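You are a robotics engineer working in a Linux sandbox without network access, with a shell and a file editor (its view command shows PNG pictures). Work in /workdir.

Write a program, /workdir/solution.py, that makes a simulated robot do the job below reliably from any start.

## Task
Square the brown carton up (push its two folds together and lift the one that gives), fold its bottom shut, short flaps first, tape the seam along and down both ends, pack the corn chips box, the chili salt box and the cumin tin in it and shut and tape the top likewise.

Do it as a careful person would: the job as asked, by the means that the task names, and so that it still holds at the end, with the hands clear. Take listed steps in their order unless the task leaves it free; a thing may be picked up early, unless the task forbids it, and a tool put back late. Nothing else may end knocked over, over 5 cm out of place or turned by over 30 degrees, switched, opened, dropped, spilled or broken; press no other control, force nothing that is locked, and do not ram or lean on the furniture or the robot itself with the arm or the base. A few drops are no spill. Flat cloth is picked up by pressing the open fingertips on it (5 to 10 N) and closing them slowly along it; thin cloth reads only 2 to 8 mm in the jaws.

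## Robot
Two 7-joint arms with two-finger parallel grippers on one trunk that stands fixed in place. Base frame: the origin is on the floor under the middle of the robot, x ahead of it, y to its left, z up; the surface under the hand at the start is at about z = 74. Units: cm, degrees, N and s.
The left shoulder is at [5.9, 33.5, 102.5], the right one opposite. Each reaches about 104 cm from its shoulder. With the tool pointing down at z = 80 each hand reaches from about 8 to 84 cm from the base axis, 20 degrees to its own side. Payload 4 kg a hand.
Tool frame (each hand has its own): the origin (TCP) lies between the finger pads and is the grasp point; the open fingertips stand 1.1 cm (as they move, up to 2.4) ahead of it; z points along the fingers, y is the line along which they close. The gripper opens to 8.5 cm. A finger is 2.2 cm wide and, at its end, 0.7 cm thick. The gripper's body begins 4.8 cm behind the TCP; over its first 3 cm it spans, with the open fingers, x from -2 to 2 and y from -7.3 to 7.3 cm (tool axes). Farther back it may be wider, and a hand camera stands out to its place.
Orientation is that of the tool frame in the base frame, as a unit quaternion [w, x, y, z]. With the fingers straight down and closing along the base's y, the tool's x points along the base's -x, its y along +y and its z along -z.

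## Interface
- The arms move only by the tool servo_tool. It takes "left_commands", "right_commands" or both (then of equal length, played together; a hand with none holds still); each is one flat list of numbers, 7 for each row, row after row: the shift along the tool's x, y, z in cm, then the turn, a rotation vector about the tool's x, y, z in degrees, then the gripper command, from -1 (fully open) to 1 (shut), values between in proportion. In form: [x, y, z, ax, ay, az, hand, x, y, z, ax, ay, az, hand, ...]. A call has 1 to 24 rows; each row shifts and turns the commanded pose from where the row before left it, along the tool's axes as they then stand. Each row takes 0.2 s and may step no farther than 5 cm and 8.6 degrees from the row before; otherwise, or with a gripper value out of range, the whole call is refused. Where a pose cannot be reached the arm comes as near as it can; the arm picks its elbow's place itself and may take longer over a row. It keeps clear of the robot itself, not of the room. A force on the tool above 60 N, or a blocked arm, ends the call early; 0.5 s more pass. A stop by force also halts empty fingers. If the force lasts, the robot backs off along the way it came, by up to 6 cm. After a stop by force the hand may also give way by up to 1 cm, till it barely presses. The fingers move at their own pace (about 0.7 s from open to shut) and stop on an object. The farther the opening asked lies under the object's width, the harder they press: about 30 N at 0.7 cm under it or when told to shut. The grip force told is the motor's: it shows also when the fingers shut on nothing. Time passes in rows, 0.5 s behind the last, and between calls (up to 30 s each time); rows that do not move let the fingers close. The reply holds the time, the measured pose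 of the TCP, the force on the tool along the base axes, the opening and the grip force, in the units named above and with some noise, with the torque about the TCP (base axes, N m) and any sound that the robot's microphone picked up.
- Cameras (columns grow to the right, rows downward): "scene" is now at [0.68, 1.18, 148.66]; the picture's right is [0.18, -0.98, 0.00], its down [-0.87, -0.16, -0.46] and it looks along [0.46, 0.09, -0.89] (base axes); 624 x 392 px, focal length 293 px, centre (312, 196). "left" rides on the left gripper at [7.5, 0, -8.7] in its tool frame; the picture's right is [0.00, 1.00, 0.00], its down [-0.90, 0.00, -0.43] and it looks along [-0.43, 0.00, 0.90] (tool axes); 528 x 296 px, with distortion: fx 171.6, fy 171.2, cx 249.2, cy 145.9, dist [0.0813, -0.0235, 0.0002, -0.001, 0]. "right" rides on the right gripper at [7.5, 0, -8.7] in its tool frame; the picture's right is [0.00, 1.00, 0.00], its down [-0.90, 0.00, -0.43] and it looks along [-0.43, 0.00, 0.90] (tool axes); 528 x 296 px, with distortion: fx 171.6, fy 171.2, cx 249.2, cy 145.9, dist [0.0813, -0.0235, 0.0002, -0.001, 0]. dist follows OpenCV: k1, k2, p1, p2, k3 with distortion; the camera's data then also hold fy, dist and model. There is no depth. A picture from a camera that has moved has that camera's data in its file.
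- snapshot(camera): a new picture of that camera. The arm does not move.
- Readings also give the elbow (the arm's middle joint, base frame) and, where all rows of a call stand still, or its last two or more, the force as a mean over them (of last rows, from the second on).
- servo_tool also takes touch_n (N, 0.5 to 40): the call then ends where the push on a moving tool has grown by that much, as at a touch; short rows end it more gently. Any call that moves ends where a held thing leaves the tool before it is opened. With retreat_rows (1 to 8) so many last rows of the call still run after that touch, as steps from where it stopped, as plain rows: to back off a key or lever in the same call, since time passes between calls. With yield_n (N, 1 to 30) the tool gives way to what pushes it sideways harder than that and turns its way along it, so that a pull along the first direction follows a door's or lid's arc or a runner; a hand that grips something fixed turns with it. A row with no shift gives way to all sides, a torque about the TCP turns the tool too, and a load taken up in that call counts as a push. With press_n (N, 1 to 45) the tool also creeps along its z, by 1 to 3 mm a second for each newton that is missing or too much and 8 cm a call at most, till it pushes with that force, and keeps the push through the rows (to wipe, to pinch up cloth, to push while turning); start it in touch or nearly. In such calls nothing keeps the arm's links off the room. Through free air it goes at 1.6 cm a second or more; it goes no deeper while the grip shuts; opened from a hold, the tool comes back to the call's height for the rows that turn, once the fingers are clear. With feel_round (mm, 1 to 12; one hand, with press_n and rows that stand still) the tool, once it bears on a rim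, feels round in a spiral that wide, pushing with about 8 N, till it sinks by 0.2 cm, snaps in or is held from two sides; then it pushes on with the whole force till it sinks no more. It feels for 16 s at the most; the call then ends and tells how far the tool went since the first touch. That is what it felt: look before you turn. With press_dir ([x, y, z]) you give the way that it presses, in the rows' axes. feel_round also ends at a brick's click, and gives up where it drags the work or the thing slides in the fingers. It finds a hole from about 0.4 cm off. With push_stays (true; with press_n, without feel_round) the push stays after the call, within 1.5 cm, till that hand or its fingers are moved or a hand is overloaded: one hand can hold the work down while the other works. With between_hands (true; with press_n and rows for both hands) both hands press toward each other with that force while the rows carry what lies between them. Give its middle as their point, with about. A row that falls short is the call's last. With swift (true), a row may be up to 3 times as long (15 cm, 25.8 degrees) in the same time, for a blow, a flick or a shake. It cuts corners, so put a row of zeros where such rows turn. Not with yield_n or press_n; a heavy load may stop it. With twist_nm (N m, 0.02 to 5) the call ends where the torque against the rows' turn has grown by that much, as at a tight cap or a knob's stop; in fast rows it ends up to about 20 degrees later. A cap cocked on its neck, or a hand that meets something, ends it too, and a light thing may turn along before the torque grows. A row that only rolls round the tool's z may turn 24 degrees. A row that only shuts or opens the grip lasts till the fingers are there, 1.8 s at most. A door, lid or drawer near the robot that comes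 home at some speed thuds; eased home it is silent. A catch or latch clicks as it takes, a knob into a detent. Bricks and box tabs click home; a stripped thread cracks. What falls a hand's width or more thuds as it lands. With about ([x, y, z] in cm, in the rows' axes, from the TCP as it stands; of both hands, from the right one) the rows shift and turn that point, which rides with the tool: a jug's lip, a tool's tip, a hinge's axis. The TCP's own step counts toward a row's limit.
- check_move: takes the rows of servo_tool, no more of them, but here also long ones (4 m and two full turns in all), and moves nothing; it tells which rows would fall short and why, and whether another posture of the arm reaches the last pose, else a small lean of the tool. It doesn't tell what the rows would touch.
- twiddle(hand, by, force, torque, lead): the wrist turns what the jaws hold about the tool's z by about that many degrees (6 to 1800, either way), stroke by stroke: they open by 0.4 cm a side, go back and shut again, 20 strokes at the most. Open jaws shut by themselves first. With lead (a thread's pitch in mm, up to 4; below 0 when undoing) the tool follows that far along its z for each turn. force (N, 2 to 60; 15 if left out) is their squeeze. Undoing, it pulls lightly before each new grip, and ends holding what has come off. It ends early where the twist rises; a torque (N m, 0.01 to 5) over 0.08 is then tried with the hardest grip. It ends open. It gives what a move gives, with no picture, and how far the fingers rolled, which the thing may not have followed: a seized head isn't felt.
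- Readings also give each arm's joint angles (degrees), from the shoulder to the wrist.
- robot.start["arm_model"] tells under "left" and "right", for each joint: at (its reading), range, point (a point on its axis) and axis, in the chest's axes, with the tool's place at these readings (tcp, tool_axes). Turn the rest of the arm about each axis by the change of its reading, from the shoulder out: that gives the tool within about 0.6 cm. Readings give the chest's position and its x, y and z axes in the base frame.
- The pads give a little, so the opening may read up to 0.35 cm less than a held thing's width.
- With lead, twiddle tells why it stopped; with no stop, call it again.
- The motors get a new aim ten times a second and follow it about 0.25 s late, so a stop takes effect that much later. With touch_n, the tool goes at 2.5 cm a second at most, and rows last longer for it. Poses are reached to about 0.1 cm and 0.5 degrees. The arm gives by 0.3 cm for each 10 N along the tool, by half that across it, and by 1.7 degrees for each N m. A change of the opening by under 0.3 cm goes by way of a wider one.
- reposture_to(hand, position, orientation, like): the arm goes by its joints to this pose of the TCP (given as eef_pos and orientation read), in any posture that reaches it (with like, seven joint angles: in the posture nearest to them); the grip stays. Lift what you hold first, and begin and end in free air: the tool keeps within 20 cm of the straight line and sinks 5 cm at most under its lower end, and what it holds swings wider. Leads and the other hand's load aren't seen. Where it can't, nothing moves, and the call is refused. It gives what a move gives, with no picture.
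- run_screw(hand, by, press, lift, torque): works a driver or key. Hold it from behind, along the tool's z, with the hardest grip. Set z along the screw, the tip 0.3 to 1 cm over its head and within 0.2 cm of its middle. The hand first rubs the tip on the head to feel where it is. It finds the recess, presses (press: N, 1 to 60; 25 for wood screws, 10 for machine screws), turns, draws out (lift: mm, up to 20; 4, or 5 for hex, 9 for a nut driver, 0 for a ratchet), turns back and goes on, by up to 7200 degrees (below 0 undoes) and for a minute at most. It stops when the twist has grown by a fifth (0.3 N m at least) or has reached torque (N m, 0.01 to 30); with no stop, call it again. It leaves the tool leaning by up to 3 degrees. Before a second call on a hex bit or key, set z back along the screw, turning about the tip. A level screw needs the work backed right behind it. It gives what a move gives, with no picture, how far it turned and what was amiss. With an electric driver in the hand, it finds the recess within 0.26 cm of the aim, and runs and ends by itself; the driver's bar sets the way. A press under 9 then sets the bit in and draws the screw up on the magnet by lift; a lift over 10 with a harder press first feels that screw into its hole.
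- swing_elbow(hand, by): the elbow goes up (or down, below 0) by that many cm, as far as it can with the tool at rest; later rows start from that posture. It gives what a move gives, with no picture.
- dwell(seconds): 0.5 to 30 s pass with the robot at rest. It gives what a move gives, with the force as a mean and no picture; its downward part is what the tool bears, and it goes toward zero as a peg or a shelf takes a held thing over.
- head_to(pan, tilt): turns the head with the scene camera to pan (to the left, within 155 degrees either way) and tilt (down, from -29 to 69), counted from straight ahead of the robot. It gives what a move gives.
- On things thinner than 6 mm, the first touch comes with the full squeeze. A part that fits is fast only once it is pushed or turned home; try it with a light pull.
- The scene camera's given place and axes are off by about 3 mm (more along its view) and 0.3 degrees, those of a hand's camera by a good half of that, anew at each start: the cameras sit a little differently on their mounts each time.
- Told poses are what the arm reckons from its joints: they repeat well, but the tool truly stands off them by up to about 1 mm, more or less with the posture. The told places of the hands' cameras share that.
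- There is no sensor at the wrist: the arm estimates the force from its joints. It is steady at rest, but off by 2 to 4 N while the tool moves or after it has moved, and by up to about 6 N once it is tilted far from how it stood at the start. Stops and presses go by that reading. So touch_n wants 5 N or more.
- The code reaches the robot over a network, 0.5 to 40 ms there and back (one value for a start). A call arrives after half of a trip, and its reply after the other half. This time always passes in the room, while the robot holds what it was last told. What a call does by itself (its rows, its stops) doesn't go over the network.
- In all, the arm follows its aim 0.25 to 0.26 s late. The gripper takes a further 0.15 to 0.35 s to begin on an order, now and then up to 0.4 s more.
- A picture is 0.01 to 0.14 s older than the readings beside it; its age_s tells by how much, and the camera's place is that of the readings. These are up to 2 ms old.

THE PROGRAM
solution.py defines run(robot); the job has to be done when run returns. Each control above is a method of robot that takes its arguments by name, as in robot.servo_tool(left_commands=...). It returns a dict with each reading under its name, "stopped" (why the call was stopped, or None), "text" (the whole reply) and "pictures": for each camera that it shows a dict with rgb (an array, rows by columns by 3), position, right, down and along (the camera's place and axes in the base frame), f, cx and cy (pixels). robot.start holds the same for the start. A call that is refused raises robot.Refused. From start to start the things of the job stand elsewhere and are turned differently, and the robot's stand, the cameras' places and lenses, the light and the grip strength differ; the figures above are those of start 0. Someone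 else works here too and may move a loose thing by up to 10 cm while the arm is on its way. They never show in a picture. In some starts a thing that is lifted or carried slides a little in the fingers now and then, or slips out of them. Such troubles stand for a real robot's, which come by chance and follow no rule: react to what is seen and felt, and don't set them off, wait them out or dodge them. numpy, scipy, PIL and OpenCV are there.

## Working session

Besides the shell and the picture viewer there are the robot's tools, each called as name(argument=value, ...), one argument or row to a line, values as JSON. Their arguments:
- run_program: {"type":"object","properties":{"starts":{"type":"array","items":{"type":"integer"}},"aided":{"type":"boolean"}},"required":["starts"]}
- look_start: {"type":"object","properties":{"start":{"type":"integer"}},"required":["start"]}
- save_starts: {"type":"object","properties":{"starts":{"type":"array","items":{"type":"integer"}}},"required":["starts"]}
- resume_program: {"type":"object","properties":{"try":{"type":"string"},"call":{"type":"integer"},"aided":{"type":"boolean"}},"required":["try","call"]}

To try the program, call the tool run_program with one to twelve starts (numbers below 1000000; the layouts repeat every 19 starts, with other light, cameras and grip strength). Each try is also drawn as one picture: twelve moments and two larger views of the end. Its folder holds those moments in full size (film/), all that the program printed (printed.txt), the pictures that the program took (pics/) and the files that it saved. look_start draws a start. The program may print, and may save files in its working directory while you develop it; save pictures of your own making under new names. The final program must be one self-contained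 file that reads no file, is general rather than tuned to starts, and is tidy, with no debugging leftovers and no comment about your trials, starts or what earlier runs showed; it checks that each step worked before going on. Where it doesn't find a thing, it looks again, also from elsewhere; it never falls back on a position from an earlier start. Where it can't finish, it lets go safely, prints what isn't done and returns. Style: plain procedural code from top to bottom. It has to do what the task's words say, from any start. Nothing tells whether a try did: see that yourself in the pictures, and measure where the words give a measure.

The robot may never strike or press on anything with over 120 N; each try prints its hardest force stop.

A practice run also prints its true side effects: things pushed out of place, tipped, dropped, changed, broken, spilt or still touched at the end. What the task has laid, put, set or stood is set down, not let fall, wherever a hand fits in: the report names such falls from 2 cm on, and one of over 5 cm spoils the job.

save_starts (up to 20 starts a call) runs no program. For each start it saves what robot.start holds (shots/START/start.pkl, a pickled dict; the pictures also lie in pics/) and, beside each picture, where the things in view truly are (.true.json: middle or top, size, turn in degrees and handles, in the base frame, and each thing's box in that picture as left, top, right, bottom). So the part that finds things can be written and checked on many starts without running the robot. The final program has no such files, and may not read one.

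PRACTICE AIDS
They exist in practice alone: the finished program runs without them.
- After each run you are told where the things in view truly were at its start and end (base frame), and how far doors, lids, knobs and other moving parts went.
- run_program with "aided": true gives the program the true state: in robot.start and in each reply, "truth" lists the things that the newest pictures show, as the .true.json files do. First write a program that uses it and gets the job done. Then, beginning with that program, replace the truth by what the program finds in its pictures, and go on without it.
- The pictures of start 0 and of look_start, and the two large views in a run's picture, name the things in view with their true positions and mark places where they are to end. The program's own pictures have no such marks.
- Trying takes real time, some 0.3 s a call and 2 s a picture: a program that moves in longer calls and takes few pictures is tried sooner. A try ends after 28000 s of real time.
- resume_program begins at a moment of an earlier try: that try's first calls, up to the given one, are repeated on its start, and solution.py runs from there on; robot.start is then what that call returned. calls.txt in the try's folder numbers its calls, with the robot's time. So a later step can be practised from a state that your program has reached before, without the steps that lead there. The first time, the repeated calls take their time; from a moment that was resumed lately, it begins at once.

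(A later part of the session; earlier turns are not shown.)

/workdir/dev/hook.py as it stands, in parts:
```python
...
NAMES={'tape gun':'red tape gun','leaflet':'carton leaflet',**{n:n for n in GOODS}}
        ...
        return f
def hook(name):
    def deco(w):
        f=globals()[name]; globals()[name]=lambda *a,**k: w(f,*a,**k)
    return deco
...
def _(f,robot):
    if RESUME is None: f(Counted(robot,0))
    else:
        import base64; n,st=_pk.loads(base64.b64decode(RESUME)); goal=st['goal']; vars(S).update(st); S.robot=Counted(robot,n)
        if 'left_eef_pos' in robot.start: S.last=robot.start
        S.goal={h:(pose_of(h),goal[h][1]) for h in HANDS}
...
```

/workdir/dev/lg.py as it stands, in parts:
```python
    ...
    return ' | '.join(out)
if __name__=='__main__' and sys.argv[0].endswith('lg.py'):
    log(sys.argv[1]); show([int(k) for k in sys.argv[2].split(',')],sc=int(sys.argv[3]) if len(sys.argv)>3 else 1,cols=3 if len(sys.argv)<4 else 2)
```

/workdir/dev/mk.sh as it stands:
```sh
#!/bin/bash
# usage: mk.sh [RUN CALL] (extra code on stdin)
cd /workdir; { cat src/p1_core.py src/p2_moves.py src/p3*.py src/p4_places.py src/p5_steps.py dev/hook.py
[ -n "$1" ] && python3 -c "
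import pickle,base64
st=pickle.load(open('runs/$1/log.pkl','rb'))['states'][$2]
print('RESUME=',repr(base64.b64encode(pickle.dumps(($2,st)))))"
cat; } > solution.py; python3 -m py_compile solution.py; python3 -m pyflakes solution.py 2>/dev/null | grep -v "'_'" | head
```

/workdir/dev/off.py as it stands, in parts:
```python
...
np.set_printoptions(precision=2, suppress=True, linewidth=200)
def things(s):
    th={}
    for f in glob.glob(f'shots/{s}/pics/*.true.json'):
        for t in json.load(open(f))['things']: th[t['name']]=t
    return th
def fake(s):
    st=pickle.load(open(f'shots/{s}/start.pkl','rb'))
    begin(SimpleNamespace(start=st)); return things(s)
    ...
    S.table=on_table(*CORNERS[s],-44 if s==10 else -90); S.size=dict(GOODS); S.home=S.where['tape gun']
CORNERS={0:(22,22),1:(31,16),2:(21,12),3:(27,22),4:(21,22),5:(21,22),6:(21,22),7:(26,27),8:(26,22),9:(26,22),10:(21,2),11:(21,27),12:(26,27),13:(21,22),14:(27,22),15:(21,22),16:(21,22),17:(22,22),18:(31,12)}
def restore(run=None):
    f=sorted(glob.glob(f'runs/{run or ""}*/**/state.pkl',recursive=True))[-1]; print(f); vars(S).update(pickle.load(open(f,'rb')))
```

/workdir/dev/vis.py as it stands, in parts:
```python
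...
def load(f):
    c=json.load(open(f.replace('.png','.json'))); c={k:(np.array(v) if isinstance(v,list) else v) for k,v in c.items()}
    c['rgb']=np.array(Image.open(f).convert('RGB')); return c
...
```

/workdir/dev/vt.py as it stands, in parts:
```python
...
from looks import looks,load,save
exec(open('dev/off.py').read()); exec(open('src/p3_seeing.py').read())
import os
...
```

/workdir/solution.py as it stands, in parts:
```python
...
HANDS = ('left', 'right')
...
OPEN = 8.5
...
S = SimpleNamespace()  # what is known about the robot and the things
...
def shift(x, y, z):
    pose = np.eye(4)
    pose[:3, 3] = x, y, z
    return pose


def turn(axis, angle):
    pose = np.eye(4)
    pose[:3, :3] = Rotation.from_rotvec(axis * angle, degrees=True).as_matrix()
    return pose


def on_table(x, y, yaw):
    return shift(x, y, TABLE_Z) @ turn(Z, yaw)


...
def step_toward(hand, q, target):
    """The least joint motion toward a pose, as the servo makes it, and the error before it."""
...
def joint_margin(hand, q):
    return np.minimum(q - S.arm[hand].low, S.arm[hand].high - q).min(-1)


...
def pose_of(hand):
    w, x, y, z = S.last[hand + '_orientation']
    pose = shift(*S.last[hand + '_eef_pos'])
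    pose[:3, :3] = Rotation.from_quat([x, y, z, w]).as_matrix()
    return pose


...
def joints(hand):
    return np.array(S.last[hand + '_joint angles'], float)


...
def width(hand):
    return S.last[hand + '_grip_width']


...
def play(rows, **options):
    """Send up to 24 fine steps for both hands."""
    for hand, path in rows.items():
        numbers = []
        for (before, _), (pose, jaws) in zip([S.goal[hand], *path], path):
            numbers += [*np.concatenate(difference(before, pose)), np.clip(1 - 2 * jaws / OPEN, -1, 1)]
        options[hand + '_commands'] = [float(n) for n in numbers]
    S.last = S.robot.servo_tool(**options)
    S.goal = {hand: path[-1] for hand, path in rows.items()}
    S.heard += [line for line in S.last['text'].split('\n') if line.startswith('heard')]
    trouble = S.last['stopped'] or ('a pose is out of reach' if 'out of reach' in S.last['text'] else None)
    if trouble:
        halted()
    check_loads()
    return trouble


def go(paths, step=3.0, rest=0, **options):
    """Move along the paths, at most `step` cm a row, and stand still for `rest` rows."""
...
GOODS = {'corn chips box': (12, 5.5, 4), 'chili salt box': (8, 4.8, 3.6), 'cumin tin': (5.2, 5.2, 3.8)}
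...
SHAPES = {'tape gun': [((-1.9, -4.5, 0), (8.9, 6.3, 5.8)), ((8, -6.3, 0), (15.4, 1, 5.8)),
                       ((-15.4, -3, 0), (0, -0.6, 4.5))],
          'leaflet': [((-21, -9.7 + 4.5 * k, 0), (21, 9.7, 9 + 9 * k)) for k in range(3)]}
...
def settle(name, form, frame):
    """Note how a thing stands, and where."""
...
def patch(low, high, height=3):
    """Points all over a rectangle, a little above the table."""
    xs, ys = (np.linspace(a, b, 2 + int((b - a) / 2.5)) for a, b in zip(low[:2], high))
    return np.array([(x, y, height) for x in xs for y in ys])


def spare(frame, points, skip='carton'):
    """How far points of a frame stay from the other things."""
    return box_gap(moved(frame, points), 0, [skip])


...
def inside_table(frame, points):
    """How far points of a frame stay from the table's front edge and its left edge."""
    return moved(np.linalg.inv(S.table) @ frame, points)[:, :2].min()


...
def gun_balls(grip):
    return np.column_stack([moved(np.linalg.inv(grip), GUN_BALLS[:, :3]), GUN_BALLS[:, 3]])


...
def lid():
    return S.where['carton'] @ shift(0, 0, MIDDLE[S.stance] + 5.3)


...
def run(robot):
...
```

run_program(
  starts=[20,25,29,3],
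  aided=true,
)

```text
start 20: the program crashed; ended at 12 s after 10 calls; force stops 0; side effects: none; picture: runs/061_start20/film.png
truly, at the start (base frame, cm): brown carton middle [44.2, -17.1, 74.2], turned -86.0 degrees; corn chips box middle [45.7, 9.2, 76.0], turned 28.0 degrees; brown carton inside top [39.8, -17.4, 81.8], turned -86.0 degrees; chili salt box middle [61.3, 1.7, 75.8], turned -126.0 degrees; cumin tin middle [48.7, -0.8, 75.9], turned 165.0 degrees; brown carton back wall middle [45.2, -32.0, 75.1], turned to 178.0 degrees (shut 90.0, open 0.0); brown carton back top flap middle [54.1, -31.5, 75.1], turned to 0.0 degrees (shut 90.0, open 0.0); brown carton back bottom flap middle [36.3, -32.6, 75.1], turned to 0.0 degrees (shut 90.0, open 0.0); brown carton left wall middle [44.0, -13.6, 74.8], turned to 2.0 degrees (shut 90.0, open 0.0); brown carton front top flap middle [53.1, -16.5, 74.2], turned to 0.0 degrees (shut 90.0, open 0.0); brown carton front bottom flap middle [35.4, -17.6, 74.2], turned to 0.0 degrees (shut 90.0, open 0.0); brown carton left top flap middle [52.5, -13.0, 74.8], turned to 0.0 degrees (shut 90.0, open 0.0); brown carton left bottom flap middle [35.5, -14.1, 74.8], turned to 0.0 degrees (shut 90.0, open 0.0); red tape gun middle [54.8, -52.2, 76.9], turned 25.0 degrees
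truly, at the end (base frame, cm): corn chips box middle [45.7, 9.2, 76.0], turned 28.0 degrees; brown carton inside top [39.8, -17.4, 81.8], turned -86.0 degrees; chili salt box middle [61.3, 1.7, 75.8], turned -126.0 degrees; cumin tin middle [48.7, -0.8, 75.9], turned 165.0 degrees; red tape gun middle [54.8, -52.2, 76.9], turned 25.0 degrees; brown carton back bottom flap middle [36.3, -32.6, 75.1], turned to 0.0 degrees (shut 90.0, open 0.0); brown carton back wall middle [45.2, -32.0, 75.1], turned to 178.0 degrees (shut 90.0, open 0.0); brown carton back top flap middle [54.1, -31.5, 75.1], turned to 0.0 degrees (shut 90.0, open 0.0)
truly, parts that move: brown carton back wall turns from 90 (shut) to 0 (open) degrees: 178 at the start, 178 to 178 on the way, 178 at the end; brown carton back top flap turns from 90 (shut) to 0 (open) degrees: 0 at the start, 0 to 0 on the way, 0 at the end; brown carton back bottom flap turns from 90 (shut) to 0 (open) degrees: 0 at the start, 0 to 0 on the way, 0 at the end; brown carton left wall turns from 90 (shut) to 0 (open) degrees: 2 at the start, 2 to 2 on the way, 2 at the end; brown carton front top flap turns from 90 (shut) to 0 (open) degrees: 0 at the start, 0 to 0 on the way, 0 at the end; brown carton front bottom flap turns from 90 (shut) to 0 (open) degrees: 0 at the start, 0 to 0 on the way, 0 at the end; brown carton left top flap turns from 90 (shut) to 0 (open) degrees: 0 at the start, 0 to 0 on the way, 0 at the end; brown carton left bottom flap turns from 90 (shut) to 0 (open) degrees: 0 at the start, 0 to 0 on the way, 0 at the end
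ftt#0    see chili salt box c4 #10  q0.32 s254 err [0.7 0. ] -1
stcu#10 Traceback (most recent call last):
  File "<frozen runpy>", line 203, in _run_module_as_main
  File "<frozen runpy>", line 88, in _run_code
  File "solution.py", line 1883, in run
    while steps and attempt(*steps[0]):
                    ~~~~~~~^^^^^^^^^^^
  File "solution.py", line 1931, in <lambda>
    f=globals()[name]; globals()[name]=lambda *a,**k: w(f,*a,**k)
                                                      ~^^^^^^^^^^
  File "solution.py", line 1970, in _
    try: return f(what,logged,*a)
                ~^^^^^^^^^^^^^^^^
  File "solution.py", line 1862, in attempt
    step()
    ~~~~^^
  File "solution.py", line 1966, in logged
    try: step()
         ~~~~^^
  File "solution.py", line 1629, in square_up
    make_room()
    ~~~~~~~~~^^
  File "solution.py", line 1609, in make_room
    if mark_of(best_plan(opening_options(S.where['carton']), ['carton'])) >= 0.45:
                         ~~~~~~~~~~~~~~~^^^^^^^^^^^^^^^^^^^
  File "solution.py", line 1255, in opening_options
    return {facing: placed(frame, opening_paths(facing)) for facing in (-1, 1)}
                                  ~~~~~~~~~~~~~^^^^^^^^
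  File "solution.py", line 577, in opening_paths
    left, right = folds_squeezed(facing, 0, -1.5)
                  ~~~~~~~~~~~~~~^^^^^^^^^^^^^^^^^
  File "solution.py", line 567, in folds_squeezed
    hook(11 + slide + 15 * cosd(angle) - squeeze, 0.5 + 15 * sind(angle) - drop, facing))
    ~~~~^^^^^^^^^^^^^^^^^^^^^^^^^^^^^^^^^^^^^^^^^^^^^^^^^^^^^^^^^^^^^^^^^^^^^^^^^^^^^^^^
TypeError: hook() takes 1 positional argument but 3 were given

start 25: the program crashed; ended at 13 s after 10 calls; force stops 0; side effects: none; picture: runs/061_start25/film.png
truly, at the start (base frame, cm): brown carton middle [40.3, -16.0, 74.2], turned -72.0 degrees; corn chips box middle [29.6, 9.3, 76.0], turned -116.0 degrees; brown carton inside top [36.1, -17.4, 81.8], turned -72.0 degrees; chili salt box middle [40.4, 11.7, 75.8], turned -113.0 degrees; cumin tin middle [52.6, 12.9, 75.9], turned -19.0 degrees; red tape gun middle [54.0, -49.4, 76.9], turned 12.0 degrees; brown carton back wall middle [45.1, -30.2, 75.1], turned to 178.0 degrees (shut 90.0, open 0.0); brown carton back top flap middle [53.5, -27.4, 75.1], turned to 0.0 degrees (shut 90.0, open 0.0); brown carton back bottom flap middle [36.7, -33.0, 75.1], turned to 0.0 degrees (shut 90.0, open 0.0); brown carton front top flap middle [48.8, -13.2, 74.2], turned to 0.0 degrees (shut 90.0, open 0.0); carton leaflet middle [70.8, -11.0, 87.3], turned -92.0 degrees; brown carton front bottom flap middle [31.9, -18.8, 74.2], turned to 0.0 degrees (shut 90.0, open 0.0); brown carton left wall middle [39.2, -12.7, 74.8], turned to 2.0 degrees (shut 90.0, open 0.0); brown carton left top flap middle [47.3, -10.0, 74.8], turned to 0.0 degrees (shut 90.0, open 0.0); brown carton left bottom flap middle [31.2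, -15.4, 74.8], turned to 0.0 degrees (shut 90.0, open 0.0)
truly, at the end (base frame, cm): corn chips box middle [29.6, 9.3, 76.0], turned -116.0 degrees; brown carton inside top [36.1, -17.4, 81.8], turned -72.0 degrees; chili salt box middle [40.4, 11.7, 75.8], turned -113.0 degrees; cumin tin middle [52.6, 12.9, 75.9], turned -19.0 degrees; brown carton back bottom flap middle [36.7, -33.0, 75.1], turned to 0.0 degrees (shut 90.0, open 0.0); red tape gun middle [54.0, -49.4, 76.9], turned 12.0 degrees; brown carton back wall middle [45.1, -30.2, 75.1], turned to 178.0 degrees (shut 90.0, open 0.0); brown carton back top flap middle [53.5, -27.4, 75.1], turned to 0.0 degrees (shut 90.0, open 0.0); brown carton front bottom flap middle [31.9, -18.8, 74.2], turned to 0.0 degrees (shut 90.0, open 0.0)
truly, parts that move: brown carton back wall turns from 90 (shut) to 0 (open) degrees: 178 at the start, 178 to 178 on the way, 178 at the end; brown carton back top flap turns from 90 (shut) to 0 (open) degrees: 0 at the start, 0 to 0 on the way, 0 at the end; brown carton back bottom flap turns from 90 (shut) to 0 (open) degrees: 0 at the start, 0 to 0 on the way, 0 at the end; brown carton front top flap turns from 90 (shut) to 0 (open) degrees: 0 at the start, 0 to 0 on the way, 0 at the end; brown carton front bottom flap turns from 90 (shut) to 0 (open) degrees: 0 at the start, 0 to 0 on the way, 0 at the end; brown carton left wall turns from 90 (shut) to 0 (open) degrees: 2 at the start, 2 to 2 on the way, 2 at the end; brown carton left top flap turns from 90 (shut) to 0 (open) degrees: 0 at the start, 0 to 0 on the way, 0 at the end; brown carton left bottom flap turns from 90 (shut) to 0 (open) degrees: 0 at the start, 0 to 0 on the way, 0 at the end
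ftt#0 stcu#10 Traceback (most recent call last):
  File "<frozen runpy>", line 203, in _run_module_as_main
  File "<frozen runpy>", line 88, in _run_code
  File "solution.py", line 1883, in run
    while steps and attempt(*steps[0]):
                    ~~~~~~~^^^^^^^^^^^
  File "solution.py", line 1931, in <lambda>
    f=globals()[name]; globals()[name]=lambda *a,**k: w(f,*a,**k)
                                                      ~^^^^^^^^^^
  File "solution.py", line 1970, in _
    try: return f(what,logged,*a)
                ~^^^^^^^^^^^^^^^^
  File "solution.py", line 1862, in attempt
    step()
    ~~~~^^
  File "solution.py", line 1966, in logged
    try: step()
         ~~~~^^
  File "solution.py", line 1629, in square_up
    make_room()
    ~~~~~~~~~^^
  File "solution.py", line 1609, in make_room
    if mark_of(best_plan(opening_options(S.where['carton']), ['carton'])) >= 0.45:
                         ~~~~~~~~~~~~~~~^^^^^^^^^^^^^^^^^^^
  File "solution.py", line 1255, in opening_options
    return {facing: placed(frame, opening_paths(facing)) for facing in (-1, 1)}
                                  ~~~~~~~~~~~~~^^^^^^^^
  File "solution.py", line 577, in opening_paths
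    left, right = folds_squeezed(facing, 0, -1.5)
                  ~~~~~~~~~~~~~~^^^^^^^^^^^^^^^^^
  File "solution.py", line 567, in folds_squeezed
    hook(11 + slide + 15 * cosd(angle) - squeeze, 0.5 + 15 * sind(angle) - drop, facing))
    ~~~~^^^^^^^^^^^^^^^^^^^^^^^^^^^^^^^^^^^^^^^^^^^^^^^^^^^^^^^^^^^^^^^^^^^^^^^^^^^^^^^^
TypeError: hook() takes 1 positional argument but 3 were given

start 29: the program crashed; ended at 19 s after 13 calls; force stops 0; side effects: none; picture: runs/061_start29/film.png
truly, at the start (base frame, cm): brown carton middle [62.6, -6.6, 74.2], turned -56.0 degrees; corn chips box middle [52.7, 18.5, 76.0], turned -163.0 degrees; brown carton inside top [58.9, -9.1, 81.8], turned -56.0 degrees; chili salt box middle [40.1, -6.2, 75.8], turned 177.0 degrees; cumin tin middle [41.5, 5.2, 75.9], turned -131.0 degrees; brown carton back bottom flap middle [63.5, -24.0, 75.1], turned to 0.0 degrees (shut 90.0, open 0.0); brown carton back wall middle [70.9, -19.1, 75.1], turned to 178.0 degrees (shut 90.0, open 0.0); brown carton front bottom flap middle [55.2, -11.6, 74.2], turned to 0.0 degrees (shut 90.0, open 0.0); brown carton left bottom flap middle [53.5, -8.4, 74.8], turned to 0.0 degrees (shut 90.0, open 0.0); carton leaflet middle [79.2, 23.8, 87.3], turned -35.0 degrees; brown carton left wall middle [60.6, -3.7, 74.8], turned to 2.0 degrees (shut 90.0, open 0.0); brown carton back top flap middle [78.3, -14.1, 75.1], turned to 0.0 degrees (shut 90.0, open 0.0); brown carton left top flap middle [67.7, 1.0, 74.8], turned to 0.0 degrees (shut 90.0, open 0.0); brown carton front top flap middle [69.9, -1.7, 74.2], turned to 0.0 degrees (shut 90.0, open 0.0); red tape gun middle [89.2, -30.7, 76.9], turned 34.0 degrees
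truly, at the end (base frame, cm): corn chips box middle [52.7, 18.5, 76.0], turned -163.0 degrees; brown carton inside top [58.9, -9.1, 81.8], turned -56.0 degrees; chili salt box middle [40.1, -6.2, 75.8], turned 177.0 degrees; cumin tin middle [41.5, 5.2, 75.9], turned -131.0 degrees
truly, parts that move: brown carton back bottom flap turns from 90 (shut) to 0 (open) degrees: 0 at the start, 0 to 0 on the way, 0 at the end; brown carton back wall turns from 90 (shut) to 0 (open) degrees: 178 at the start, 178 to 178 on the way, 178 at the end; brown carton front bottom flap turns from 90 (shut) to 0 (open) degrees: 0 at the start, 0 to 0 on the way, 0 at the end; brown carton left bottom flap turns from 90 (shut) to 0 (open) degrees: 0 at the start, 0 to 0 on the way, 0 at the end; brown carton left wall turns from 90 (shut) to 0 (open) degrees: 2 at the start, 2 to 2 on the way, 2 at the end; brown carton back top flap turns from 90 (shut) to 0 (open) degrees: 0 at the start, 0 to 0 on the way, 0 at the end; brown carton left top flap turns from 90 (shut) to 0 (open) degrees: 0 at the start, 0 to 0 on the way, 0 at the end; brown carton front top flap turns from 90 (shut) to 0 (open) degrees: 0 at the start, 0 to 0 on the way, 0 at the end
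ftt#0 stcu#13 Traceback (most recent call last):
  File "<frozen runpy>", line 203, in _run_module_as_main
  File "<frozen runpy>", line 88, in _run_code
  File "solution.py", line 1883, in run
    while steps and attempt(*steps[0]):
                    ~~~~~~~^^^^^^^^^^^
  File "solution.py", line 1931, in <lambda>
    f=globals()[name]; globals()[name]=lambda *a,**k: w(f,*a,**k)
                                                      ~^^^^^^^^^^
  File "solution.py", line 1970, in _
    try: return f(what,logged,*a)
                ~^^^^^^^^^^^^^^^^
  File "solution.py", line 1862, in attempt
    step()
    ~~~~^^
  File "solution.py", line 1966, in logged
    try: step()
         ~~~~^^
  File "solution.py", line 1629, in square_up
    make_room()
    ~~~~~~~~~^^
  File "solution.py", line 1609, in make_room
    if mark_of(best_plan(opening_options(S.where['carton']), ['carton'])) >= 0.45:
                         ~~~~~~~~~~~~~~~^^^^^^^^^^^^^^^^^^^
  File "solution.py", line 1255, in opening_options
    return {facing: placed(frame, opening_paths(facing)) for facing in (-1, 1)}
                                  ~~~~~~~~~~~~~^^^^^^^^
  File "solution.py", line 577, in opening_paths
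    left, right = folds_squeezed(facing, 0, -1.5)
                  ~~~~~~~~~~~~~~^^^^^^^^^^^^^^^^^
  File "solution.py", line 567, in folds_squeezed
    hook(11 + slide + 15 * cosd(angle) - squeeze, 0.5 + 15 * sind(angle) - drop, facing))
    ~~~~^^^^^^^^^^^^^^^^^^^^^^^^^^^^^^^^^^^^^^^^^^^^^^^^^^^^^^^^^^^^^^^^^^^^^^^^^^^^^^^^
TypeError: hook() takes 1 positional argument but 3 were given

start 3: the program crashed; ended at 14 s after 11 calls; force stops 0; side effects: none; picture: runs/061_start3/film.png
truly, at the start (base frame, cm): brown carton middle [38.7, -11.9, 74.2], turned -56.0 degrees; corn chips box middle [39.2, 12.8, 76.0], turned -67.0 degrees; brown carton inside top [35.0, -14.4, 81.8], turned -56.0 degrees; chili salt box middle [50.8, 8.5, 75.8], turned -131.0 degrees; cumin tin middle [66.4, 4.1, 75.9], turned -164.0 degrees; brown carton back wall middle [47.0, -24.4, 75.1], turned to 178.0 degrees (shut 90.0, open 0.0); brown carton left top flap middle [43.8, -4.3, 74.8], turned to 0.0 degrees (shut 90.0, open 0.0); brown carton back top flap middle [54.4, -19.5, 75.1], turned to 0.0 degrees (shut 90.0, open 0.0); brown carton back bottom flap middle [39.6, -29.3, 75.1], turned to 0.0 degrees (shut 90.0, open 0.0); brown carton front top flap middle [46.1, -7.0, 74.2], turned to 0.0 degrees (shut 90.0, open 0.0); brown carton left wall middle [36.7, -9.0, 74.8], turned to 2.0 degrees (shut 90.0, open 0.0); brown carton front bottom flap middle [31.3, -16.8, 74.2], turned to 0.0 degrees (shut 90.0, open 0.0); brown carton left bottom flap middle [29.7, -13.7, 74.8], turned to 0.0 degrees (shut 90.0, open 0.0); red tape gun middle [46.9, -51.8, 76.9], turned -11.0 degrees; carton leaflet middle [85.9, -11.7, 87.3], turned -87.0 degrees
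truly, at the end (base frame, cm): corn chips box middle [39.2, 12.8, 76.0], turned -67.0 degrees; brown carton inside top [35.0, -14.4, 81.8], turned -56.0 degrees; chili salt box middle [50.8, 8.5, 75.8], turned -131.0 degrees; cumin tin middle [66.4, 4.1, 75.9], turned -164.0 degrees; red tape gun middle [46.9, -51.8, 76.9], turned -11.0 degrees; brown carton back bottom flap middle [39.6, -29.3, 75.1], turned to 0.0 degrees (shut 90.0, open 0.0)
truly, parts that move: brown carton back wall turns from 90 (shut) to 0 (open) degrees: 178 at the start, 178 to 178 on the way, 178 at the end; brown carton left top flap turns from 90 (shut) to 0 (open) degrees: 0 at the start, 0 to 0 on the way, 0 at the end; brown carton back top flap turns from 90 (shut) to 0 (open) degrees: 0 at the start, 0 to 0 on the way, 0 at the end; brown carton back bottom flap turns from 90 (shut) to 0 (open) degrees: 0 at the start, 0 to 0 on the way, 0 at the end; brown carton front top flap turns from 90 (shut) to 0 (open) degrees: 0 at the start, 0 to 0 on the way, 0 at the end; brown carton left wall turns from 90 (shut) to 0 (open) degrees: 2 at the start, 2 to 2 on the way, 2 at the end; brown carton front bottom flap turns from 90 (shut) to 0 (open) degrees: 0 at the start, 0 to 0 on the way, 0 at the end; brown carton left bottom flap turns from 90 (shut) to 0 (open) degrees: 0 at the start, 0 to 0 on the way, 0 at the end
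ftt#0    see carton c2 #11 flat q0.53 s399 err [0.7 0.6] 0
   see chili salt box c4 #11  q0.34 s264 err [-0.6  0.9] -1
   see cumin tin c5 #11  q0.49 s220 err [-1.1  0.5] 0
stcu#11 Traceback (most recent call last):
  File "<frozen runpy>", line 203, in _run_module_as_main
  File "<frozen runpy>", line 88, in _run_code
  File "solution.py", line 1883, in run
    while steps and attempt(*steps[0]):
                    ~~~~~~~^^^^^^^^^^^
  File "solution.py", line 1931, in <lambda>
    f=globals()[name]; globals()[name]=lambda *a,**k: w(f,*a,**k)
                                                      ~^^^^^^^^^^
  File "solution.py", line 1970, in _
    try: return f(what,logged,*a)
                ~^^^^^^^^^^^^^^^^
  File "solution.py", line 1862, in attempt
    step()
    ~~~~^^
  File "solution.py", line 1966, in logged
    try: step()
         ~~~~^^
  File "solution.py", line 1629, in square_up
    make_room()
    ~~~~~~~~~^^
  File "solution.py", line 1609, in make_room
    if mark_of(best_plan(opening_options(S.where['carton']), ['carton'])) >= 0.45:
                         ~~~~~~~~~~~~~~~^^^^^^^^^^^^^^^^^^^
  File "solution.py", line 1255, in opening_options
    return {facing: placed(frame, opening_paths(facing)) for facing in (-1, 1)}
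                                  ~~~~~~~~~~~~~^^^^^^^^
  File "solution.py", line 577, in opening_paths
    left, right = folds_squeezed(facing, 0, -1.5)
                  ~~~~~~~~~~~~~~^^^^^^^^^^^^^^^^^
  File "solution.py", line 567, in folds_squeezed
    hook(11 + slide + 15 * cosd(angle) - squeeze, 0.5 + 15 * sind(angle) - drop, facing))
    ~~~~^^^^^^^^^^^^^^^^^^^^^^^^^^^^^^^^^^^^^^^^^^^^^^^^^^^^^^^^^^^^^^^^^^^^^^^^^^^^^^^^
TypeError: hook() takes 1 positional argument but 3 were given
```

```bash
cd /workdir; sed -i 's/def hook(name)/def wrapping(name)/; s/@hook(/@wrapping(/' dev/hook.py
cat > dev/mock.py <<'EOF'
# kinematic smoke test: python3 dev/mock.py layouts...
import sys,pickle,json,glob,time,os
exec(open('solution.py').read())
src=open('dev/off.py').read(); exec(src[src.index('def things'):src.index('def fake')]); exec(src[src.index('CORNERS={'):src.index('def restore')])
os.chdir('/workdir')
def dump(): pass
class Mock:
    class Refused(Exception): pass
    def __init__(s,st): s.start=st; s.q={h:np.array(st[h+'_joint angles']) for h in HANDS}; s.cmd=None; s.w=dict.fromkeys(HANDS,8.5); s.t=0
    def reply(s,text=''):
        o=dict(stopped=None,text=text,time=s.t)
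        for h in HANDS:
            p=s.cmd[h]; x,y,z,w=Rotation.from_matrix(p[:3,:3]).as_quat()
            o.update({h+'_eef_pos':p[:3,3],h+'_orientation':[w,x,y,z],h+'_joint angles':s.q[h],h+'_force':[0,0,0],h+'_grip_width':s.w[h] or SIZE[0]})
        return o
    def init(s):
        if s.cmd is None: s.cmd={h:pose_of(h) for h in HANDS}
    def ik(s,h,p,q):
        q=q[None]
        for _ in range(4): q,e=step_toward(h,q,p)
        s.q[h]=q[0]; return e[0]<.5 and joint_margin(h,q)[0]>-1
    def servo_tool(s,touch_n=None,**a):
        s.init(); bad=False
        for h in HANDS:
            R=np.reshape(a[h+'_commands'],(-1,7)); assert len(R)<=24
            for r in R:
                assert np.linalg.norm(r[:3])<=5 and np.linalg.norm(r[3:6])<=8.6
                s.cmd[h]=s.cmd[h]@shift(*r[:3])@turn(r[3:6],1); s.w[h]=(1-r[6])*OPEN/2
                if np.abs(r[:6]).max()>1e-6 and not s.ik(h,s.cmd[h],s.q[h]): bad=h
        s.t+=.2*len(R)+.5
        if bad: print('   REACH',bad,s.q[bad],' < '.join(x.name for x in _tb.extract_stack()[::-1][3:9] if x.name not in('<lambda>','_')))
        return s.reply()
    def reposture_to(s,hand,position,orientation,like):
        s.init(); p=shift(*position); p[:3,:3]=Rotation.from_quat([*orientation[1:],orientation[0]]).as_matrix(); s.cmd[hand]=p; s.ik(hand,p,np.array(like)); s.t+=2; return s.reply()
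    def dwell(s,seconds): s.init(); s.t+=seconds; return s.reply()
    def head_to(s,pan,tilt): s.init(); return s.reply()
SIZE=[2.2]
@wrapping('pick_up')
def _(f,name,hand,path,size): SIZE[0]=size; f(name,hand,path,size)
def take_view(c): return SimpleNamespace(close=c in HANDS)
def unblocked(v,n): return v
def refine(*a): return SimpleNamespace(seen=0,quality=1)
def search(*a): return SimpleNamespace(pose=WORLD['table'],quality=1)
def sighting(name,views,guesses):
    g=guesses[-1] if name=='carton' else guesses[0]
    return SimpleNamespace(form=g[0],pose=WORLD.pop(name) if name in WORLD else g[1],quality=1)
def flap_angle(v,f): return S.flaps[f]
def look_at_grip(): S.load['right']=gun_balls(S.grip)
def pushes(z): return [10,10]
def match(*a): return [[1]]
def heard(s): return True
def feel(hand,at,depths,wanted,direction):
    d=depths[np.argmin(np.abs(np.array(depths)-(-11.2 if depths[0]<-10 else -.5 if depths[0]==-1.8 else 1 if wanted==19 else 0)))]; go({hand:[at(d)]},.5); return d
def roller():
    r=(np.linalg.inv(lid())@pose_of('right')@np.linalg.inv(S.grip))[[0,2],3]
    if r[1]>-3 and -11<r[0]<11.9: r[1]=max(r[1],1.0)
    elif r[0]>11: r=np.array([12.3,r[1]-.01])
    else: r[0]=-12.2
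    return r
def layout(s):
    th=things(s)
    if s==1: th['carton leaflet']=dict(centre=[93,-13],yaw=-82)
    if s==18: th['carton leaflet']=dict(centre=[86,-26],yaw=-79)
    if s==10: th['red tape gun']=dict(centre=[89.2,-30.7],yaw=34)
    W={n:on_table(*th[t]['centre'][:2],th[t]['yaw']) for n,t in {**NAMES,'carton':'brown carton'}.items()}; W['table']=on_table(*CORNERS[s],-44 if s==10 else -90); return W
if __name__=='__main__':
  for a in sys.argv[1:]:
    s=int(a); WORLD=layout(s%19); t=time.time(); print('layout',s,end=': ')
    if s>=19:
        g=np.random.default_rng(s)
        for n in ('carton','tape gun',*GOODS):
            for _ in range(50):
                vars(S).update(where={k:v for k,v in WORLD.items() if k!='table'},table=WORLD['table'],shape=dict(SHAPES),size={}); [settle(k,'flat' if k=='carton' else GOODS[k],WORLD[k]) for k in ('carton',*GOODS)]
                f=shift(*g.uniform(-5,5,2),0)@WORLD[n]@turn(Z,g.uniform(-10,10)); P=np.vstack([patch(*b,1) for b in S.shape[n]])
                if spare(f,P,n)>1 and inside_table(f,P)>-1: WORLD[n]=f; break
    run(Mock(pickle.load(open(f'shots/{s%19}/start.pkl','rb')))); print(f'{time.time()-t:.0f}s sim {S.last["time"]:.0f}',flush=True)
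EOF
dev/mk.sh <<'EOF'
@wrapping('clear_hands')
def _(f): f(); print('head',np.median(S.head_errors,0),np.std(S.head_errors,0),len(S.head_errors),'t',round(S.last['time']),round(_time.process_time()))
EOF
grep -h "^def " src/*.py dev/hook.py | sed 's/(.*//' | sort | uniq -d
export OMP_NUM_THREADS=1; (python3 dev/mock.py 10 > /tmp/a.txt 2>&1 &); python3 dev/mock.py 1 6 2>&1 | tail -30; sleep 30; tail -30 /tmp/a.txt
```

```text
def _
layout 1: ftt#0 stcu#6 ttbu#57 ftsbf#79 ftlbf#124 ttb#152 [stuck -11.2 nudge 0.0] tttu#220 stf#288 ptccb#335 ptcsb#354 ptct#373 ftstf#389 ftltf#413 ttt#441 [stuck -11.2 nudge 0.0] pttgb#508 cth#515 head [0. 0. 0.] [0. 0. 0.] 1 t 1135 20
The carton is packed and taped shut.
20s sim 1135
layout 6: ftt#0 stcu#6 ttbu#45 ftsbf#83 ftlbf#124 ttb#151 [stuck -11.2 nudge 0.0] tttu#217 stf#282 ptccb#325 ptcsb#345 ptct#364 ftstf#381 ftltf#416 ttt#444 [stuck -11.2 nudge 0.0] pttgb#512 cth#520 head [0. 0. 0.] [0. 0. 0.] 1 t 1132 41
The carton is packed and taped shut.
22s sim 1132
layout 10: ftt#0 stcu#7 ttbu#44 ftsbf#77 ftlbf#159 ttb#186 [stuck -11.2 nudge 0.0] tttu#250 stf#314 ptccb#361 ptcsb#384 ptct#401 ftstf#420 ftltf#457 ttt#486 [stuck -11.2 nudge 0.0] pttgb#548 cth#555 head [0. 0. 0.] [0. 0. 0.] 1 t 1236 33
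The carton is packed and taped shut.
34s sim 1236
```

run_program(
  starts=[20,25,29,3],
  aided=true,
)

```text
start 20: the program ran to its end; ended at 1503 s after 787 calls; force stops 0; side effects: none; picture: runs/062_start20/film.png
truly, at the start (base frame, cm): brown carton middle [44.2, -17.1, 74.2], turned -86.0 degrees; corn chips box middle [45.7, 9.2, 76.0], turned 28.0 degrees; brown carton inside top [39.8, -17.4, 81.8], turned -86.0 degrees; chili salt box middle [61.3, 1.7, 75.8], turned -126.0 degrees; cumin tin middle [48.7, -0.8, 75.9], turned 165.0 degrees; brown carton back wall middle [45.2, -32.0, 75.1], turned to 178.0 degrees (shut 90.0, open 0.0); brown carton back top flap middle [54.1, -31.5, 75.1], turned to 0.0 degrees (shut 90.0, open 0.0); brown carton back bottom flap middle [36.3, -32.6, 75.1], turned to 0.0 degrees (shut 90.0, open 0.0); brown carton left wall middle [44.0, -13.6, 74.8], turned to 2.0 degrees (shut 90.0, open 0.0); brown carton front top flap middle [53.1, -16.5, 74.2], turned to 0.0 degrees (shut 90.0, open 0.0); brown carton front bottom flap middle [35.4, -17.6, 74.2], turned to 0.0 degrees (shut 90.0, open 0.0); brown carton left top flap middle [52.5, -13.0, 74.8], turned to 0.0 degrees (shut 90.0, open 0.0); brown carton left bottom flap middle [35.5, -14.1, 74.8], turned to 0.0 degrees (shut 90.0, open 0.0); red tape gun middle [54.8, -52.2, 76.9], turned 25.0 degrees
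truly, at the end (base frame, cm): brown carton middle [47.2, -22.6, 79.2], turned -129.0 degrees; brown carton right top flap middle [36.7, -23.4, 83.8], turned to 91.9 degrees (shut 90.0, open 0.0); brown carton right wall middle [34.2, -26.3, 79.2], turned to 90.8 degrees (shut 90.0, open 0.0); red tape gun middle [54.9, -52.2, 76.9], turned 24.0 degrees; brown carton front top flap middle [44.2, -20.2, 84.3], turned to 90.4 degrees (shut 90.0, open 0.0); brown carton back top flap middle [38.3, -15.1, 84.3], turned to 90.4 degrees (shut 90.0, open 0.0)
truly, parts that move: brown carton back wall turns from 90 (shut) to 0 (open) degrees: 178 at the start, 47.3 to 178 on the way, 89.2 at the end; brown carton back top flap turns from 90 (shut) to 0 (open) degrees: 0 at the start, -98 to 90.5 on the way, 90.4 at the end; brown carton back bottom flap turns from 90 (shut) to 0 (open) degrees: 0 at the start, 0 to 90.5 on the way, 90 at the end; brown carton left wall turns from 90 (shut) to 0 (open) degrees: 2 at the start, 2 to 132.7 on the way, 90.8 at the end; brown carton front top flap turns from 90 (shut) to 0 (open) degrees: 0 at the start, -98 to 90.4 on the way, 90.4 at the end; brown carton front bottom flap turns from 90 (shut) to 0 (open) degrees: 0 at the start, 0 to 90.5 on the way, 90 at the end; brown carton left top flap turns from 90 (shut) to 0 (open) degrees: 0 at the start, 0 to 152.7 on the way, 92.6 at the end; brown carton left bottom flap turns from 90 (shut) to 0 (open) degrees: 0 at the start, 0 to 153.5 on the way, 90 at the end
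ftt#0    see chili salt box c4 #10  q0.35 s254 err [0.7 0.1] 2
stcu#10    grip #21 [ 0.6  0.2 -1.4] [0.1 2.6 0.7]
ttbu#93 ftsbf#123 [96] [96] ftlbf#176 [72] [56] ttb#212 [stuck -11.5 nudge 0.0] tttu#319    see carton c25 #386 bottom q0.24 s508 err [-0.1  0.4] 0
stf#417 [-56] [-56] ptccb#476 ptcsb#516 ptct#548 ftstf#583 [92] [92] ftltf#614 [52] [56] ttt#651    grip #664 [ 0.7  0.2 -1.6] [0.  2.6 0.7]
[stuck -11.2 nudge 0.0] pttgb#757 cth#776 head [0.  0.7 0. ] [0.2 0.2 0. ] 44 t 1503 128
The carton is packed and taped shut.

start 25: the program ran to its end; ended at 1594 s after 844 calls; force stops 0; side effects: none; picture: runs/062_start25/film.png
truly, at the start (base frame, cm): brown carton middle [40.3, -16.0, 74.2], turned -72.0 degrees; corn chips box middle [29.6, 9.3, 76.0], turned -116.0 degrees; brown carton inside top [36.1, -17.4, 81.8], turned -72.0 degrees; chili salt box middle [40.4, 11.7, 75.8], turned -113.0 degrees; cumin tin middle [52.6, 12.9, 75.9], turned -19.0 degrees; red tape gun middle [54.0, -49.4, 76.9], turned 12.0 degrees; brown carton back wall middle [45.1, -30.2, 75.1], turned to 178.0 degrees (shut 90.0, open 0.0); brown carton back top flap middle [53.5, -27.4, 75.1], turned to 0.0 degrees (shut 90.0, open 0.0); brown carton back bottom flap middle [36.7, -33.0, 75.1], turned to 0.0 degrees (shut 90.0, open 0.0); brown carton front top flap middle [48.8, -13.2, 74.2], turned to 0.0 degrees (shut 90.0, open 0.0); carton leaflet middle [70.8, -11.0, 87.3], turned -92.0 degrees; brown carton front bottom flap middle [31.9, -18.8, 74.2], turned to 0.0 degrees (shut 90.0, open 0.0); brown carton left wall middle [39.2, -12.7, 74.8], turned to 2.0 degrees (shut 90.0, open 0.0); brown carton left top flap middle [47.3, -10.0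, 74.8], turned to 0.0 degrees (shut 90.0, open 0.0); brown carton left bottom flap middle [31.2, -15.4, 74.8], turned to 0.0 degrees (shut 90.0, open 0.0)
truly, at the end (base frame, cm): brown carton middle [45.8, -20.2, 79.2], turned -130.0 degrees; red tape gun middle [54.2, -49.9, 76.9], turned 11.0 degrees; brown carton right top flap middle [35.3, -20.8, 83.9], turned to 90.9 degrees (shut 90.0, open 0.0); brown carton right wall middle [32.7, -23.7, 79.2], turned to 90.4 degrees (shut 90.0, open 0.0); brown carton front top flap middle [42.9, -17.7, 84.3], turned to 90.4 degrees (shut 90.0, open 0.0); brown carton back top flap middle [37.1, -12.6, 84.3], turned to 90.4 degrees (shut 90.0, open 0.0)
truly, parts that move: brown carton back wall turns from 90 (shut) to 0 (open) degrees: 178 at the start, 47.3 to 178 on the way, 89.6 at the end; brown carton back top flap turns from 90 (shut) to 0 (open) degrees: 0 at the start, -99 to 90.4 on the way, 90.4 at the end; brown carton back bottom flap turns from 90 (shut) to 0 (open) degrees: 0 at the start, 0 to 90.4 on the way, 90 at the end; brown carton front top flap turns from 90 (shut) to 0 (open) degrees: 0 at the start, -94.8 to 90.4 on the way, 90.4 at the end; brown carton front bottom flap turns from 90 (shut) to 0 (open) degrees: 0 at the start, 0 to 90.4 on the way, 90 at the end; brown carton left wall turns from 90 (shut) to 0 (open) degrees: 2 at the start, 2 to 132.7 on the way, 90.4 at the end; brown carton left top flap turns from 90 (shut) to 0 (open) degrees: 0 at the start, 0 to 150.3 on the way, 91.1 at the end; brown carton left bottom flap turns from 90 (shut) to 0 (open) degrees: 0 at the start, 0 to 161 on the way, 94.5 at the end
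ftt#0 stcu#10 ttbu#69 ftsbf#101 [88] [96] ftlbf#155 [52] [56] ttb#189 [stuck -10.5 nudge 0.0] tttu#298 stf#397 [-56] [-56] ptccb#450    FAIL #459 approach < move_good < pack
pack the corn chips box: the arms cannot work on the corn chips box where it is
   FAIL #467 approach < move_good < pack
pack the corn chips box: the arms cannot work on the corn chips box where it is
   FAIL #473 approach < move_good < pack
pack the corn chips box: the arms cannot work on the corn chips box where it is
   see carton c54 #527 top q0.25 s264 err [0.4 0. ] 0
ptcsb#545    STOP #556 servo_tool stopped in row 14 (left hand): the held thing left the tool; the commanded pose is now the measured one
   FAIL #557 check_loads < play < go < pick_up < move_good < pack
pack the chili salt box: the chili salt box has slipped from the left hand
   see chili salt box c60 #565  q0.34 s444 err [-0.   0.1] -3
ptct#595 ftstf#623 [92] [92] ftltf#668 [48] [52] ttt#704 [stuck -11.0 nudge 0.0] pttgb#815 cth#834 head [0.1 0.2 0. ] [0.3 0.3 0. ] 74 t 1594 163
The carton is packed and taped shut.

start 29: the program ran to its end; ended at 406 s after 164 calls; force stops 0; side effects: none; picture: runs/062_start29/film.png
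truly, at the start (base frame, cm): brown carton middle [62.6, -6.6, 74.2], turned -56.0 degrees; corn chips box middle [52.7, 18.5, 76.0], turned -163.0 degrees; brown carton inside top [58.9, -9.1, 81.8], turned -56.0 degrees; chili salt box middle [40.1, -6.2, 75.8], turned 177.0 degrees; cumin tin middle [41.5, 5.2, 75.9], turned -131.0 degrees; brown carton back bottom flap middle [63.5, -24.0, 75.1], turned to 0.0 degrees (shut 90.0, open 0.0); brown carton back wall middle [70.9, -19.1, 75.1], turned to 178.0 degrees (shut 90.0, open 0.0); brown carton front bottom flap middle [55.2, -11.6, 74.2], turned to 0.0 degrees (shut 90.0, open 0.0); brown carton left bottom flap middle [53.5, -8.4, 74.8], turned to 0.0 degrees (shut 90.0, open 0.0); carton leaflet middle [79.2, 23.8, 87.3], turned -35.0 degrees; brown carton left wall middle [60.6, -3.7, 74.8], turned to 2.0 degrees (shut 90.0, open 0.0); brown carton back top flap middle [78.3, -14.1, 75.1], turned to 0.0 degrees (shut 90.0, open 0.0); brown carton left top flap middle [67.7, 1.0, 74.8], turned to 0.0 degrees (shut 90.0, open 0.0); brown carton front top flap middle [69.9, -1.7, 74.2], turned to 0.0 degrees (shut 90.0, open 0.0); red tape gun middle [89.2, -30.7, 76.9], turned 34.0 degrees
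truly, at the end (base frame, cm): brown carton middle [49.5, -19.6, 86.6], turned -102.0 degrees; corn chips box middle [52.7, 18.5, 76.0], turned -163.0 degrees; brown carton inside top [57.0, -21.2, 91.1], turned -102.0 degrees; chili salt box middle [53.8, -2.0, 75.8], turned 21.0 degrees; cumin tin middle [41.5, 5.2, 75.9], turned -131.0 degrees; brown carton right bottom flap middle [54.7, -32.1, 95.1], turned to 0.0 degrees (shut 90.0, open 0.0); brown carton front bottom flap middle [49.5, -19.6, 95.5], turned to 0.1 degrees (shut 90.0, open 0.0); brown carton right wall middle [54.7, -32.1, 86.6], turned to 90.1 degrees (shut 90.0, open 0.0); brown carton back bottom flap middle [64.6, -22.7, 95.5], turned to 0.0 degrees (shut 90.0, open 0.0); brown carton right top flap middle [54.7, -32.1, 78.2], turned to 0.0 degrees (shut 90.0, open 0.0); brown carton back wall middle [64.6, -22.7, 86.6], turned to 89.9 degrees (shut 90.0, open 0.0); brown carton left bottom flap middle [59.4, -10.2, 95.1], turned to 0.0 degrees (shut 90.0, open 0.0)
truly, parts that move: brown carton back bottom flap turns from 90 (shut) to 0 (open) degrees: 0 at the start, 0 to 0 on the way, 0 at the end; brown carton back wall turns from 90 (shut) to 0 (open) degrees: 178 at the start, 47 to 178 on the way, 89.9 at the end; brown carton front bottom flap turns from 90 (shut) to 0 (open) degrees: 0 at the start, 0 to 0.1 on the way, 0.1 at the end; brown carton left bottom flap turns from 90 (shut) to 0 (open) degrees: 0 at the start, 0 to 0 on the way, 0 at the end; brown carton left wall turns from 90 (shut) to 0 (open) degrees: 2 at the start, 2 to 133 on the way, 90.1 at the end; brown carton back top flap turns from 90 (shut) to 0 (open) degrees: 0 at the start, 0 to 0.1 on the way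, 0.1 at the end; brown carton left top flap turns from 90 (shut) to 0 (open) degrees: 0 at the start, 0 to 0 on the way, 0 at the end; brown carton front top flap turns from 90 (shut) to 0 (open) degrees: 0 at the start, 0 to 0.4 on the way, 0.4 at the end
ftt#0 stcu#13 ttbu#70 ftsbf#116    STOP #139 servo_tool stopped in row 10 (right hand): the held thing left the tool; the commanded pose is now the measured one
   THUD #139
   FAIL #140 check_loads < play < go < move_good < set_aside < make_way < stand_for_sealing < fold_short_flaps
fold the short bottom flaps: the chili salt box has slipped from the right hand
   FAIL #152 set_aside < make_way < stand_for_sealing < fold_short_flaps
fold the short bottom flaps: there is no other place for the chili salt box
   FAIL #158 set_aside < make_way < stand_for_sealing < fold_short_flaps
fold the short bottom flaps: there is no other place for the chili salt box
   FAIL #164 set_aside < make_way < stand_for_sealing < fold_short_flaps
fold the short bottom flaps: there is no other place for the chili salt box
lth#164 pttgb#164 cth#164 head [-0.3 -0.1  0. ] [0.4 0.3 0. ] 45 t 406 136
Not done: fold the short bottom flaps; fold the long bottom flaps; tape the bottom; turn the top up; spread the flaps; pack the corn chips box; pack the chili salt box; pack the cumin tin; fold the short top flaps; fold the long top flaps; tape the top

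start 3: the program ran to its end; ended at 1581 s after 834 calls; force stops 0; side effects: none; picture: runs/062_start3/film.png
truly, at the start (base frame, cm): brown carton middle [38.7, -11.9, 74.2], turned -56.0 degrees; corn chips box middle [39.2, 12.8, 76.0], turned -67.0 degrees; brown carton inside top [35.0, -14.4, 81.8], turned -56.0 degrees; chili salt box middle [50.8, 8.5, 75.8], turned -131.0 degrees; cumin tin middle [66.4, 4.1, 75.9], turned -164.0 degrees; brown carton back wall middle [47.0, -24.4, 75.1], turned to 178.0 degrees (shut 90.0, open 0.0); brown carton left top flap middle [43.8, -4.3, 74.8], turned to 0.0 degrees (shut 90.0, open 0.0); brown carton back top flap middle [54.4, -19.5, 75.1], turned to 0.0 degrees (shut 90.0, open 0.0); brown carton back bottom flap middle [39.6, -29.3, 75.1], turned to 0.0 degrees (shut 90.0, open 0.0); brown carton front top flap middle [46.1, -7.0, 74.2], turned to 0.0 degrees (shut 90.0, open 0.0); brown carton left wall middle [36.7, -9.0, 74.8], turned to 2.0 degrees (shut 90.0, open 0.0); brown carton front bottom flap middle [31.3, -16.8, 74.2], turned to 0.0 degrees (shut 90.0, open 0.0); brown carton left bottom flap middle [29.7, -13.7, 74.8], turned to 0.0 degrees (shut 90.0, open 0.0); red tape gun middle [46.9, -51.8, 76.9], turned -11.0 degrees; carton leaflet middle [85.9, -11.7, 87.3], turned -87.0 degrees
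truly, at the end (base frame, cm): brown carton middle [45.8, -20.4, 79.2], turned -128.0 degrees; red tape gun middle [46.7, -51.9, 76.9], turned 1.0 degrees; brown carton right top flap middle [35.4, -21.3, 83.8], turned to 92.2 degrees (shut 90.0, open 0.0); brown carton right wall middle [32.9, -24.3, 79.2], turned to 91.1 degrees (shut 90.0, open 0.0); brown carton front top flap middle [42.8, -18.0, 84.3], turned to 90.4 degrees (shut 90.0, open 0.0); brown carton back top flap middle [37.0, -13.0, 84.3], turned to 90.4 degrees (shut 90.0, open 0.0)
truly, parts that move: brown carton back wall turns from 90 (shut) to 0 (open) degrees: 178 at the start, 47 to 178 on the way, 88.9 at the end; brown carton left top flap turns from 90 (shut) to 0 (open) degrees: 0 at the start, 0 to 151.2 on the way, 91.7 at the end; brown carton back top flap turns from 90 (shut) to 0 (open) degrees: 0 at the start, -98.2 to 90.4 on the way, 90.4 at the end; brown carton back bottom flap turns from 90 (shut) to 0 (open) degrees: 0 at the start, 0 to 90.4 on the way, 90 at the end; brown carton front top flap turns from 90 (shut) to 0 (open) degrees: 0 at the start, -98 to 90.4 on the way, 90.4 at the end; brown carton left wall turns from 90 (shut) to 0 (open) degrees: 2 at the start, 2 to 133 on the way, 91.1 at the end; brown carton front bottom flap turns from 90 (shut) to 0 (open) degrees: 0 at the start, 0 to 90.5 on the way, 90 at the end; brown carton left bottom flap turns from 90 (shut) to 0 (open) degrees: 0 at the start, 0 to 151 on the way, 89.7 at the end
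ftt#0    see carton c2 #11 flat q0.55 s399 err [0.7 0.7] -0
   see corn chips box c3 #11  q0.43 s464 err [-0.1  0.3] 3
   see chili salt box c4 #11  q0.35 s264 err [-0.5  0.9] -2
   see cumin tin c5 #11  q0.50 s220 err [-1.   0.6] 0
stcu#11 ttbu#39 ftsbf#93 [96] [96] ftlbf#145 [56] [56] ttb#178    grip #188 [-0.1 -0.   2.5] [ 0.  -5.9 -0. ]
[stuck -10.5 nudge 0.0] tttu#315 stf#417 [-56] [-60] ptccb#472    see carton c34 #490 top q0.25 s256 err [-0.1 -0.1] -0
ptcsb#508 ptct#537 ftstf#570 [92] [92] ftltf#623 [48] [56] ttt#662    STOP #682 reposture_to stopped (right hand): the held thing left the tool; the commanded pose is now the measured one
   FAIL #683 check_loads < reposture < travel < take_up < approach < tape
tape the top: the tape gun has slipped from the right hand
[stuck -10.8 nudge 0.0] pttgb#806 cth#826 head [-1.2 -0.1  0. ] [0.3 0.2 0. ] 48 t 1581 158
The carton is packed and taped shut.
```

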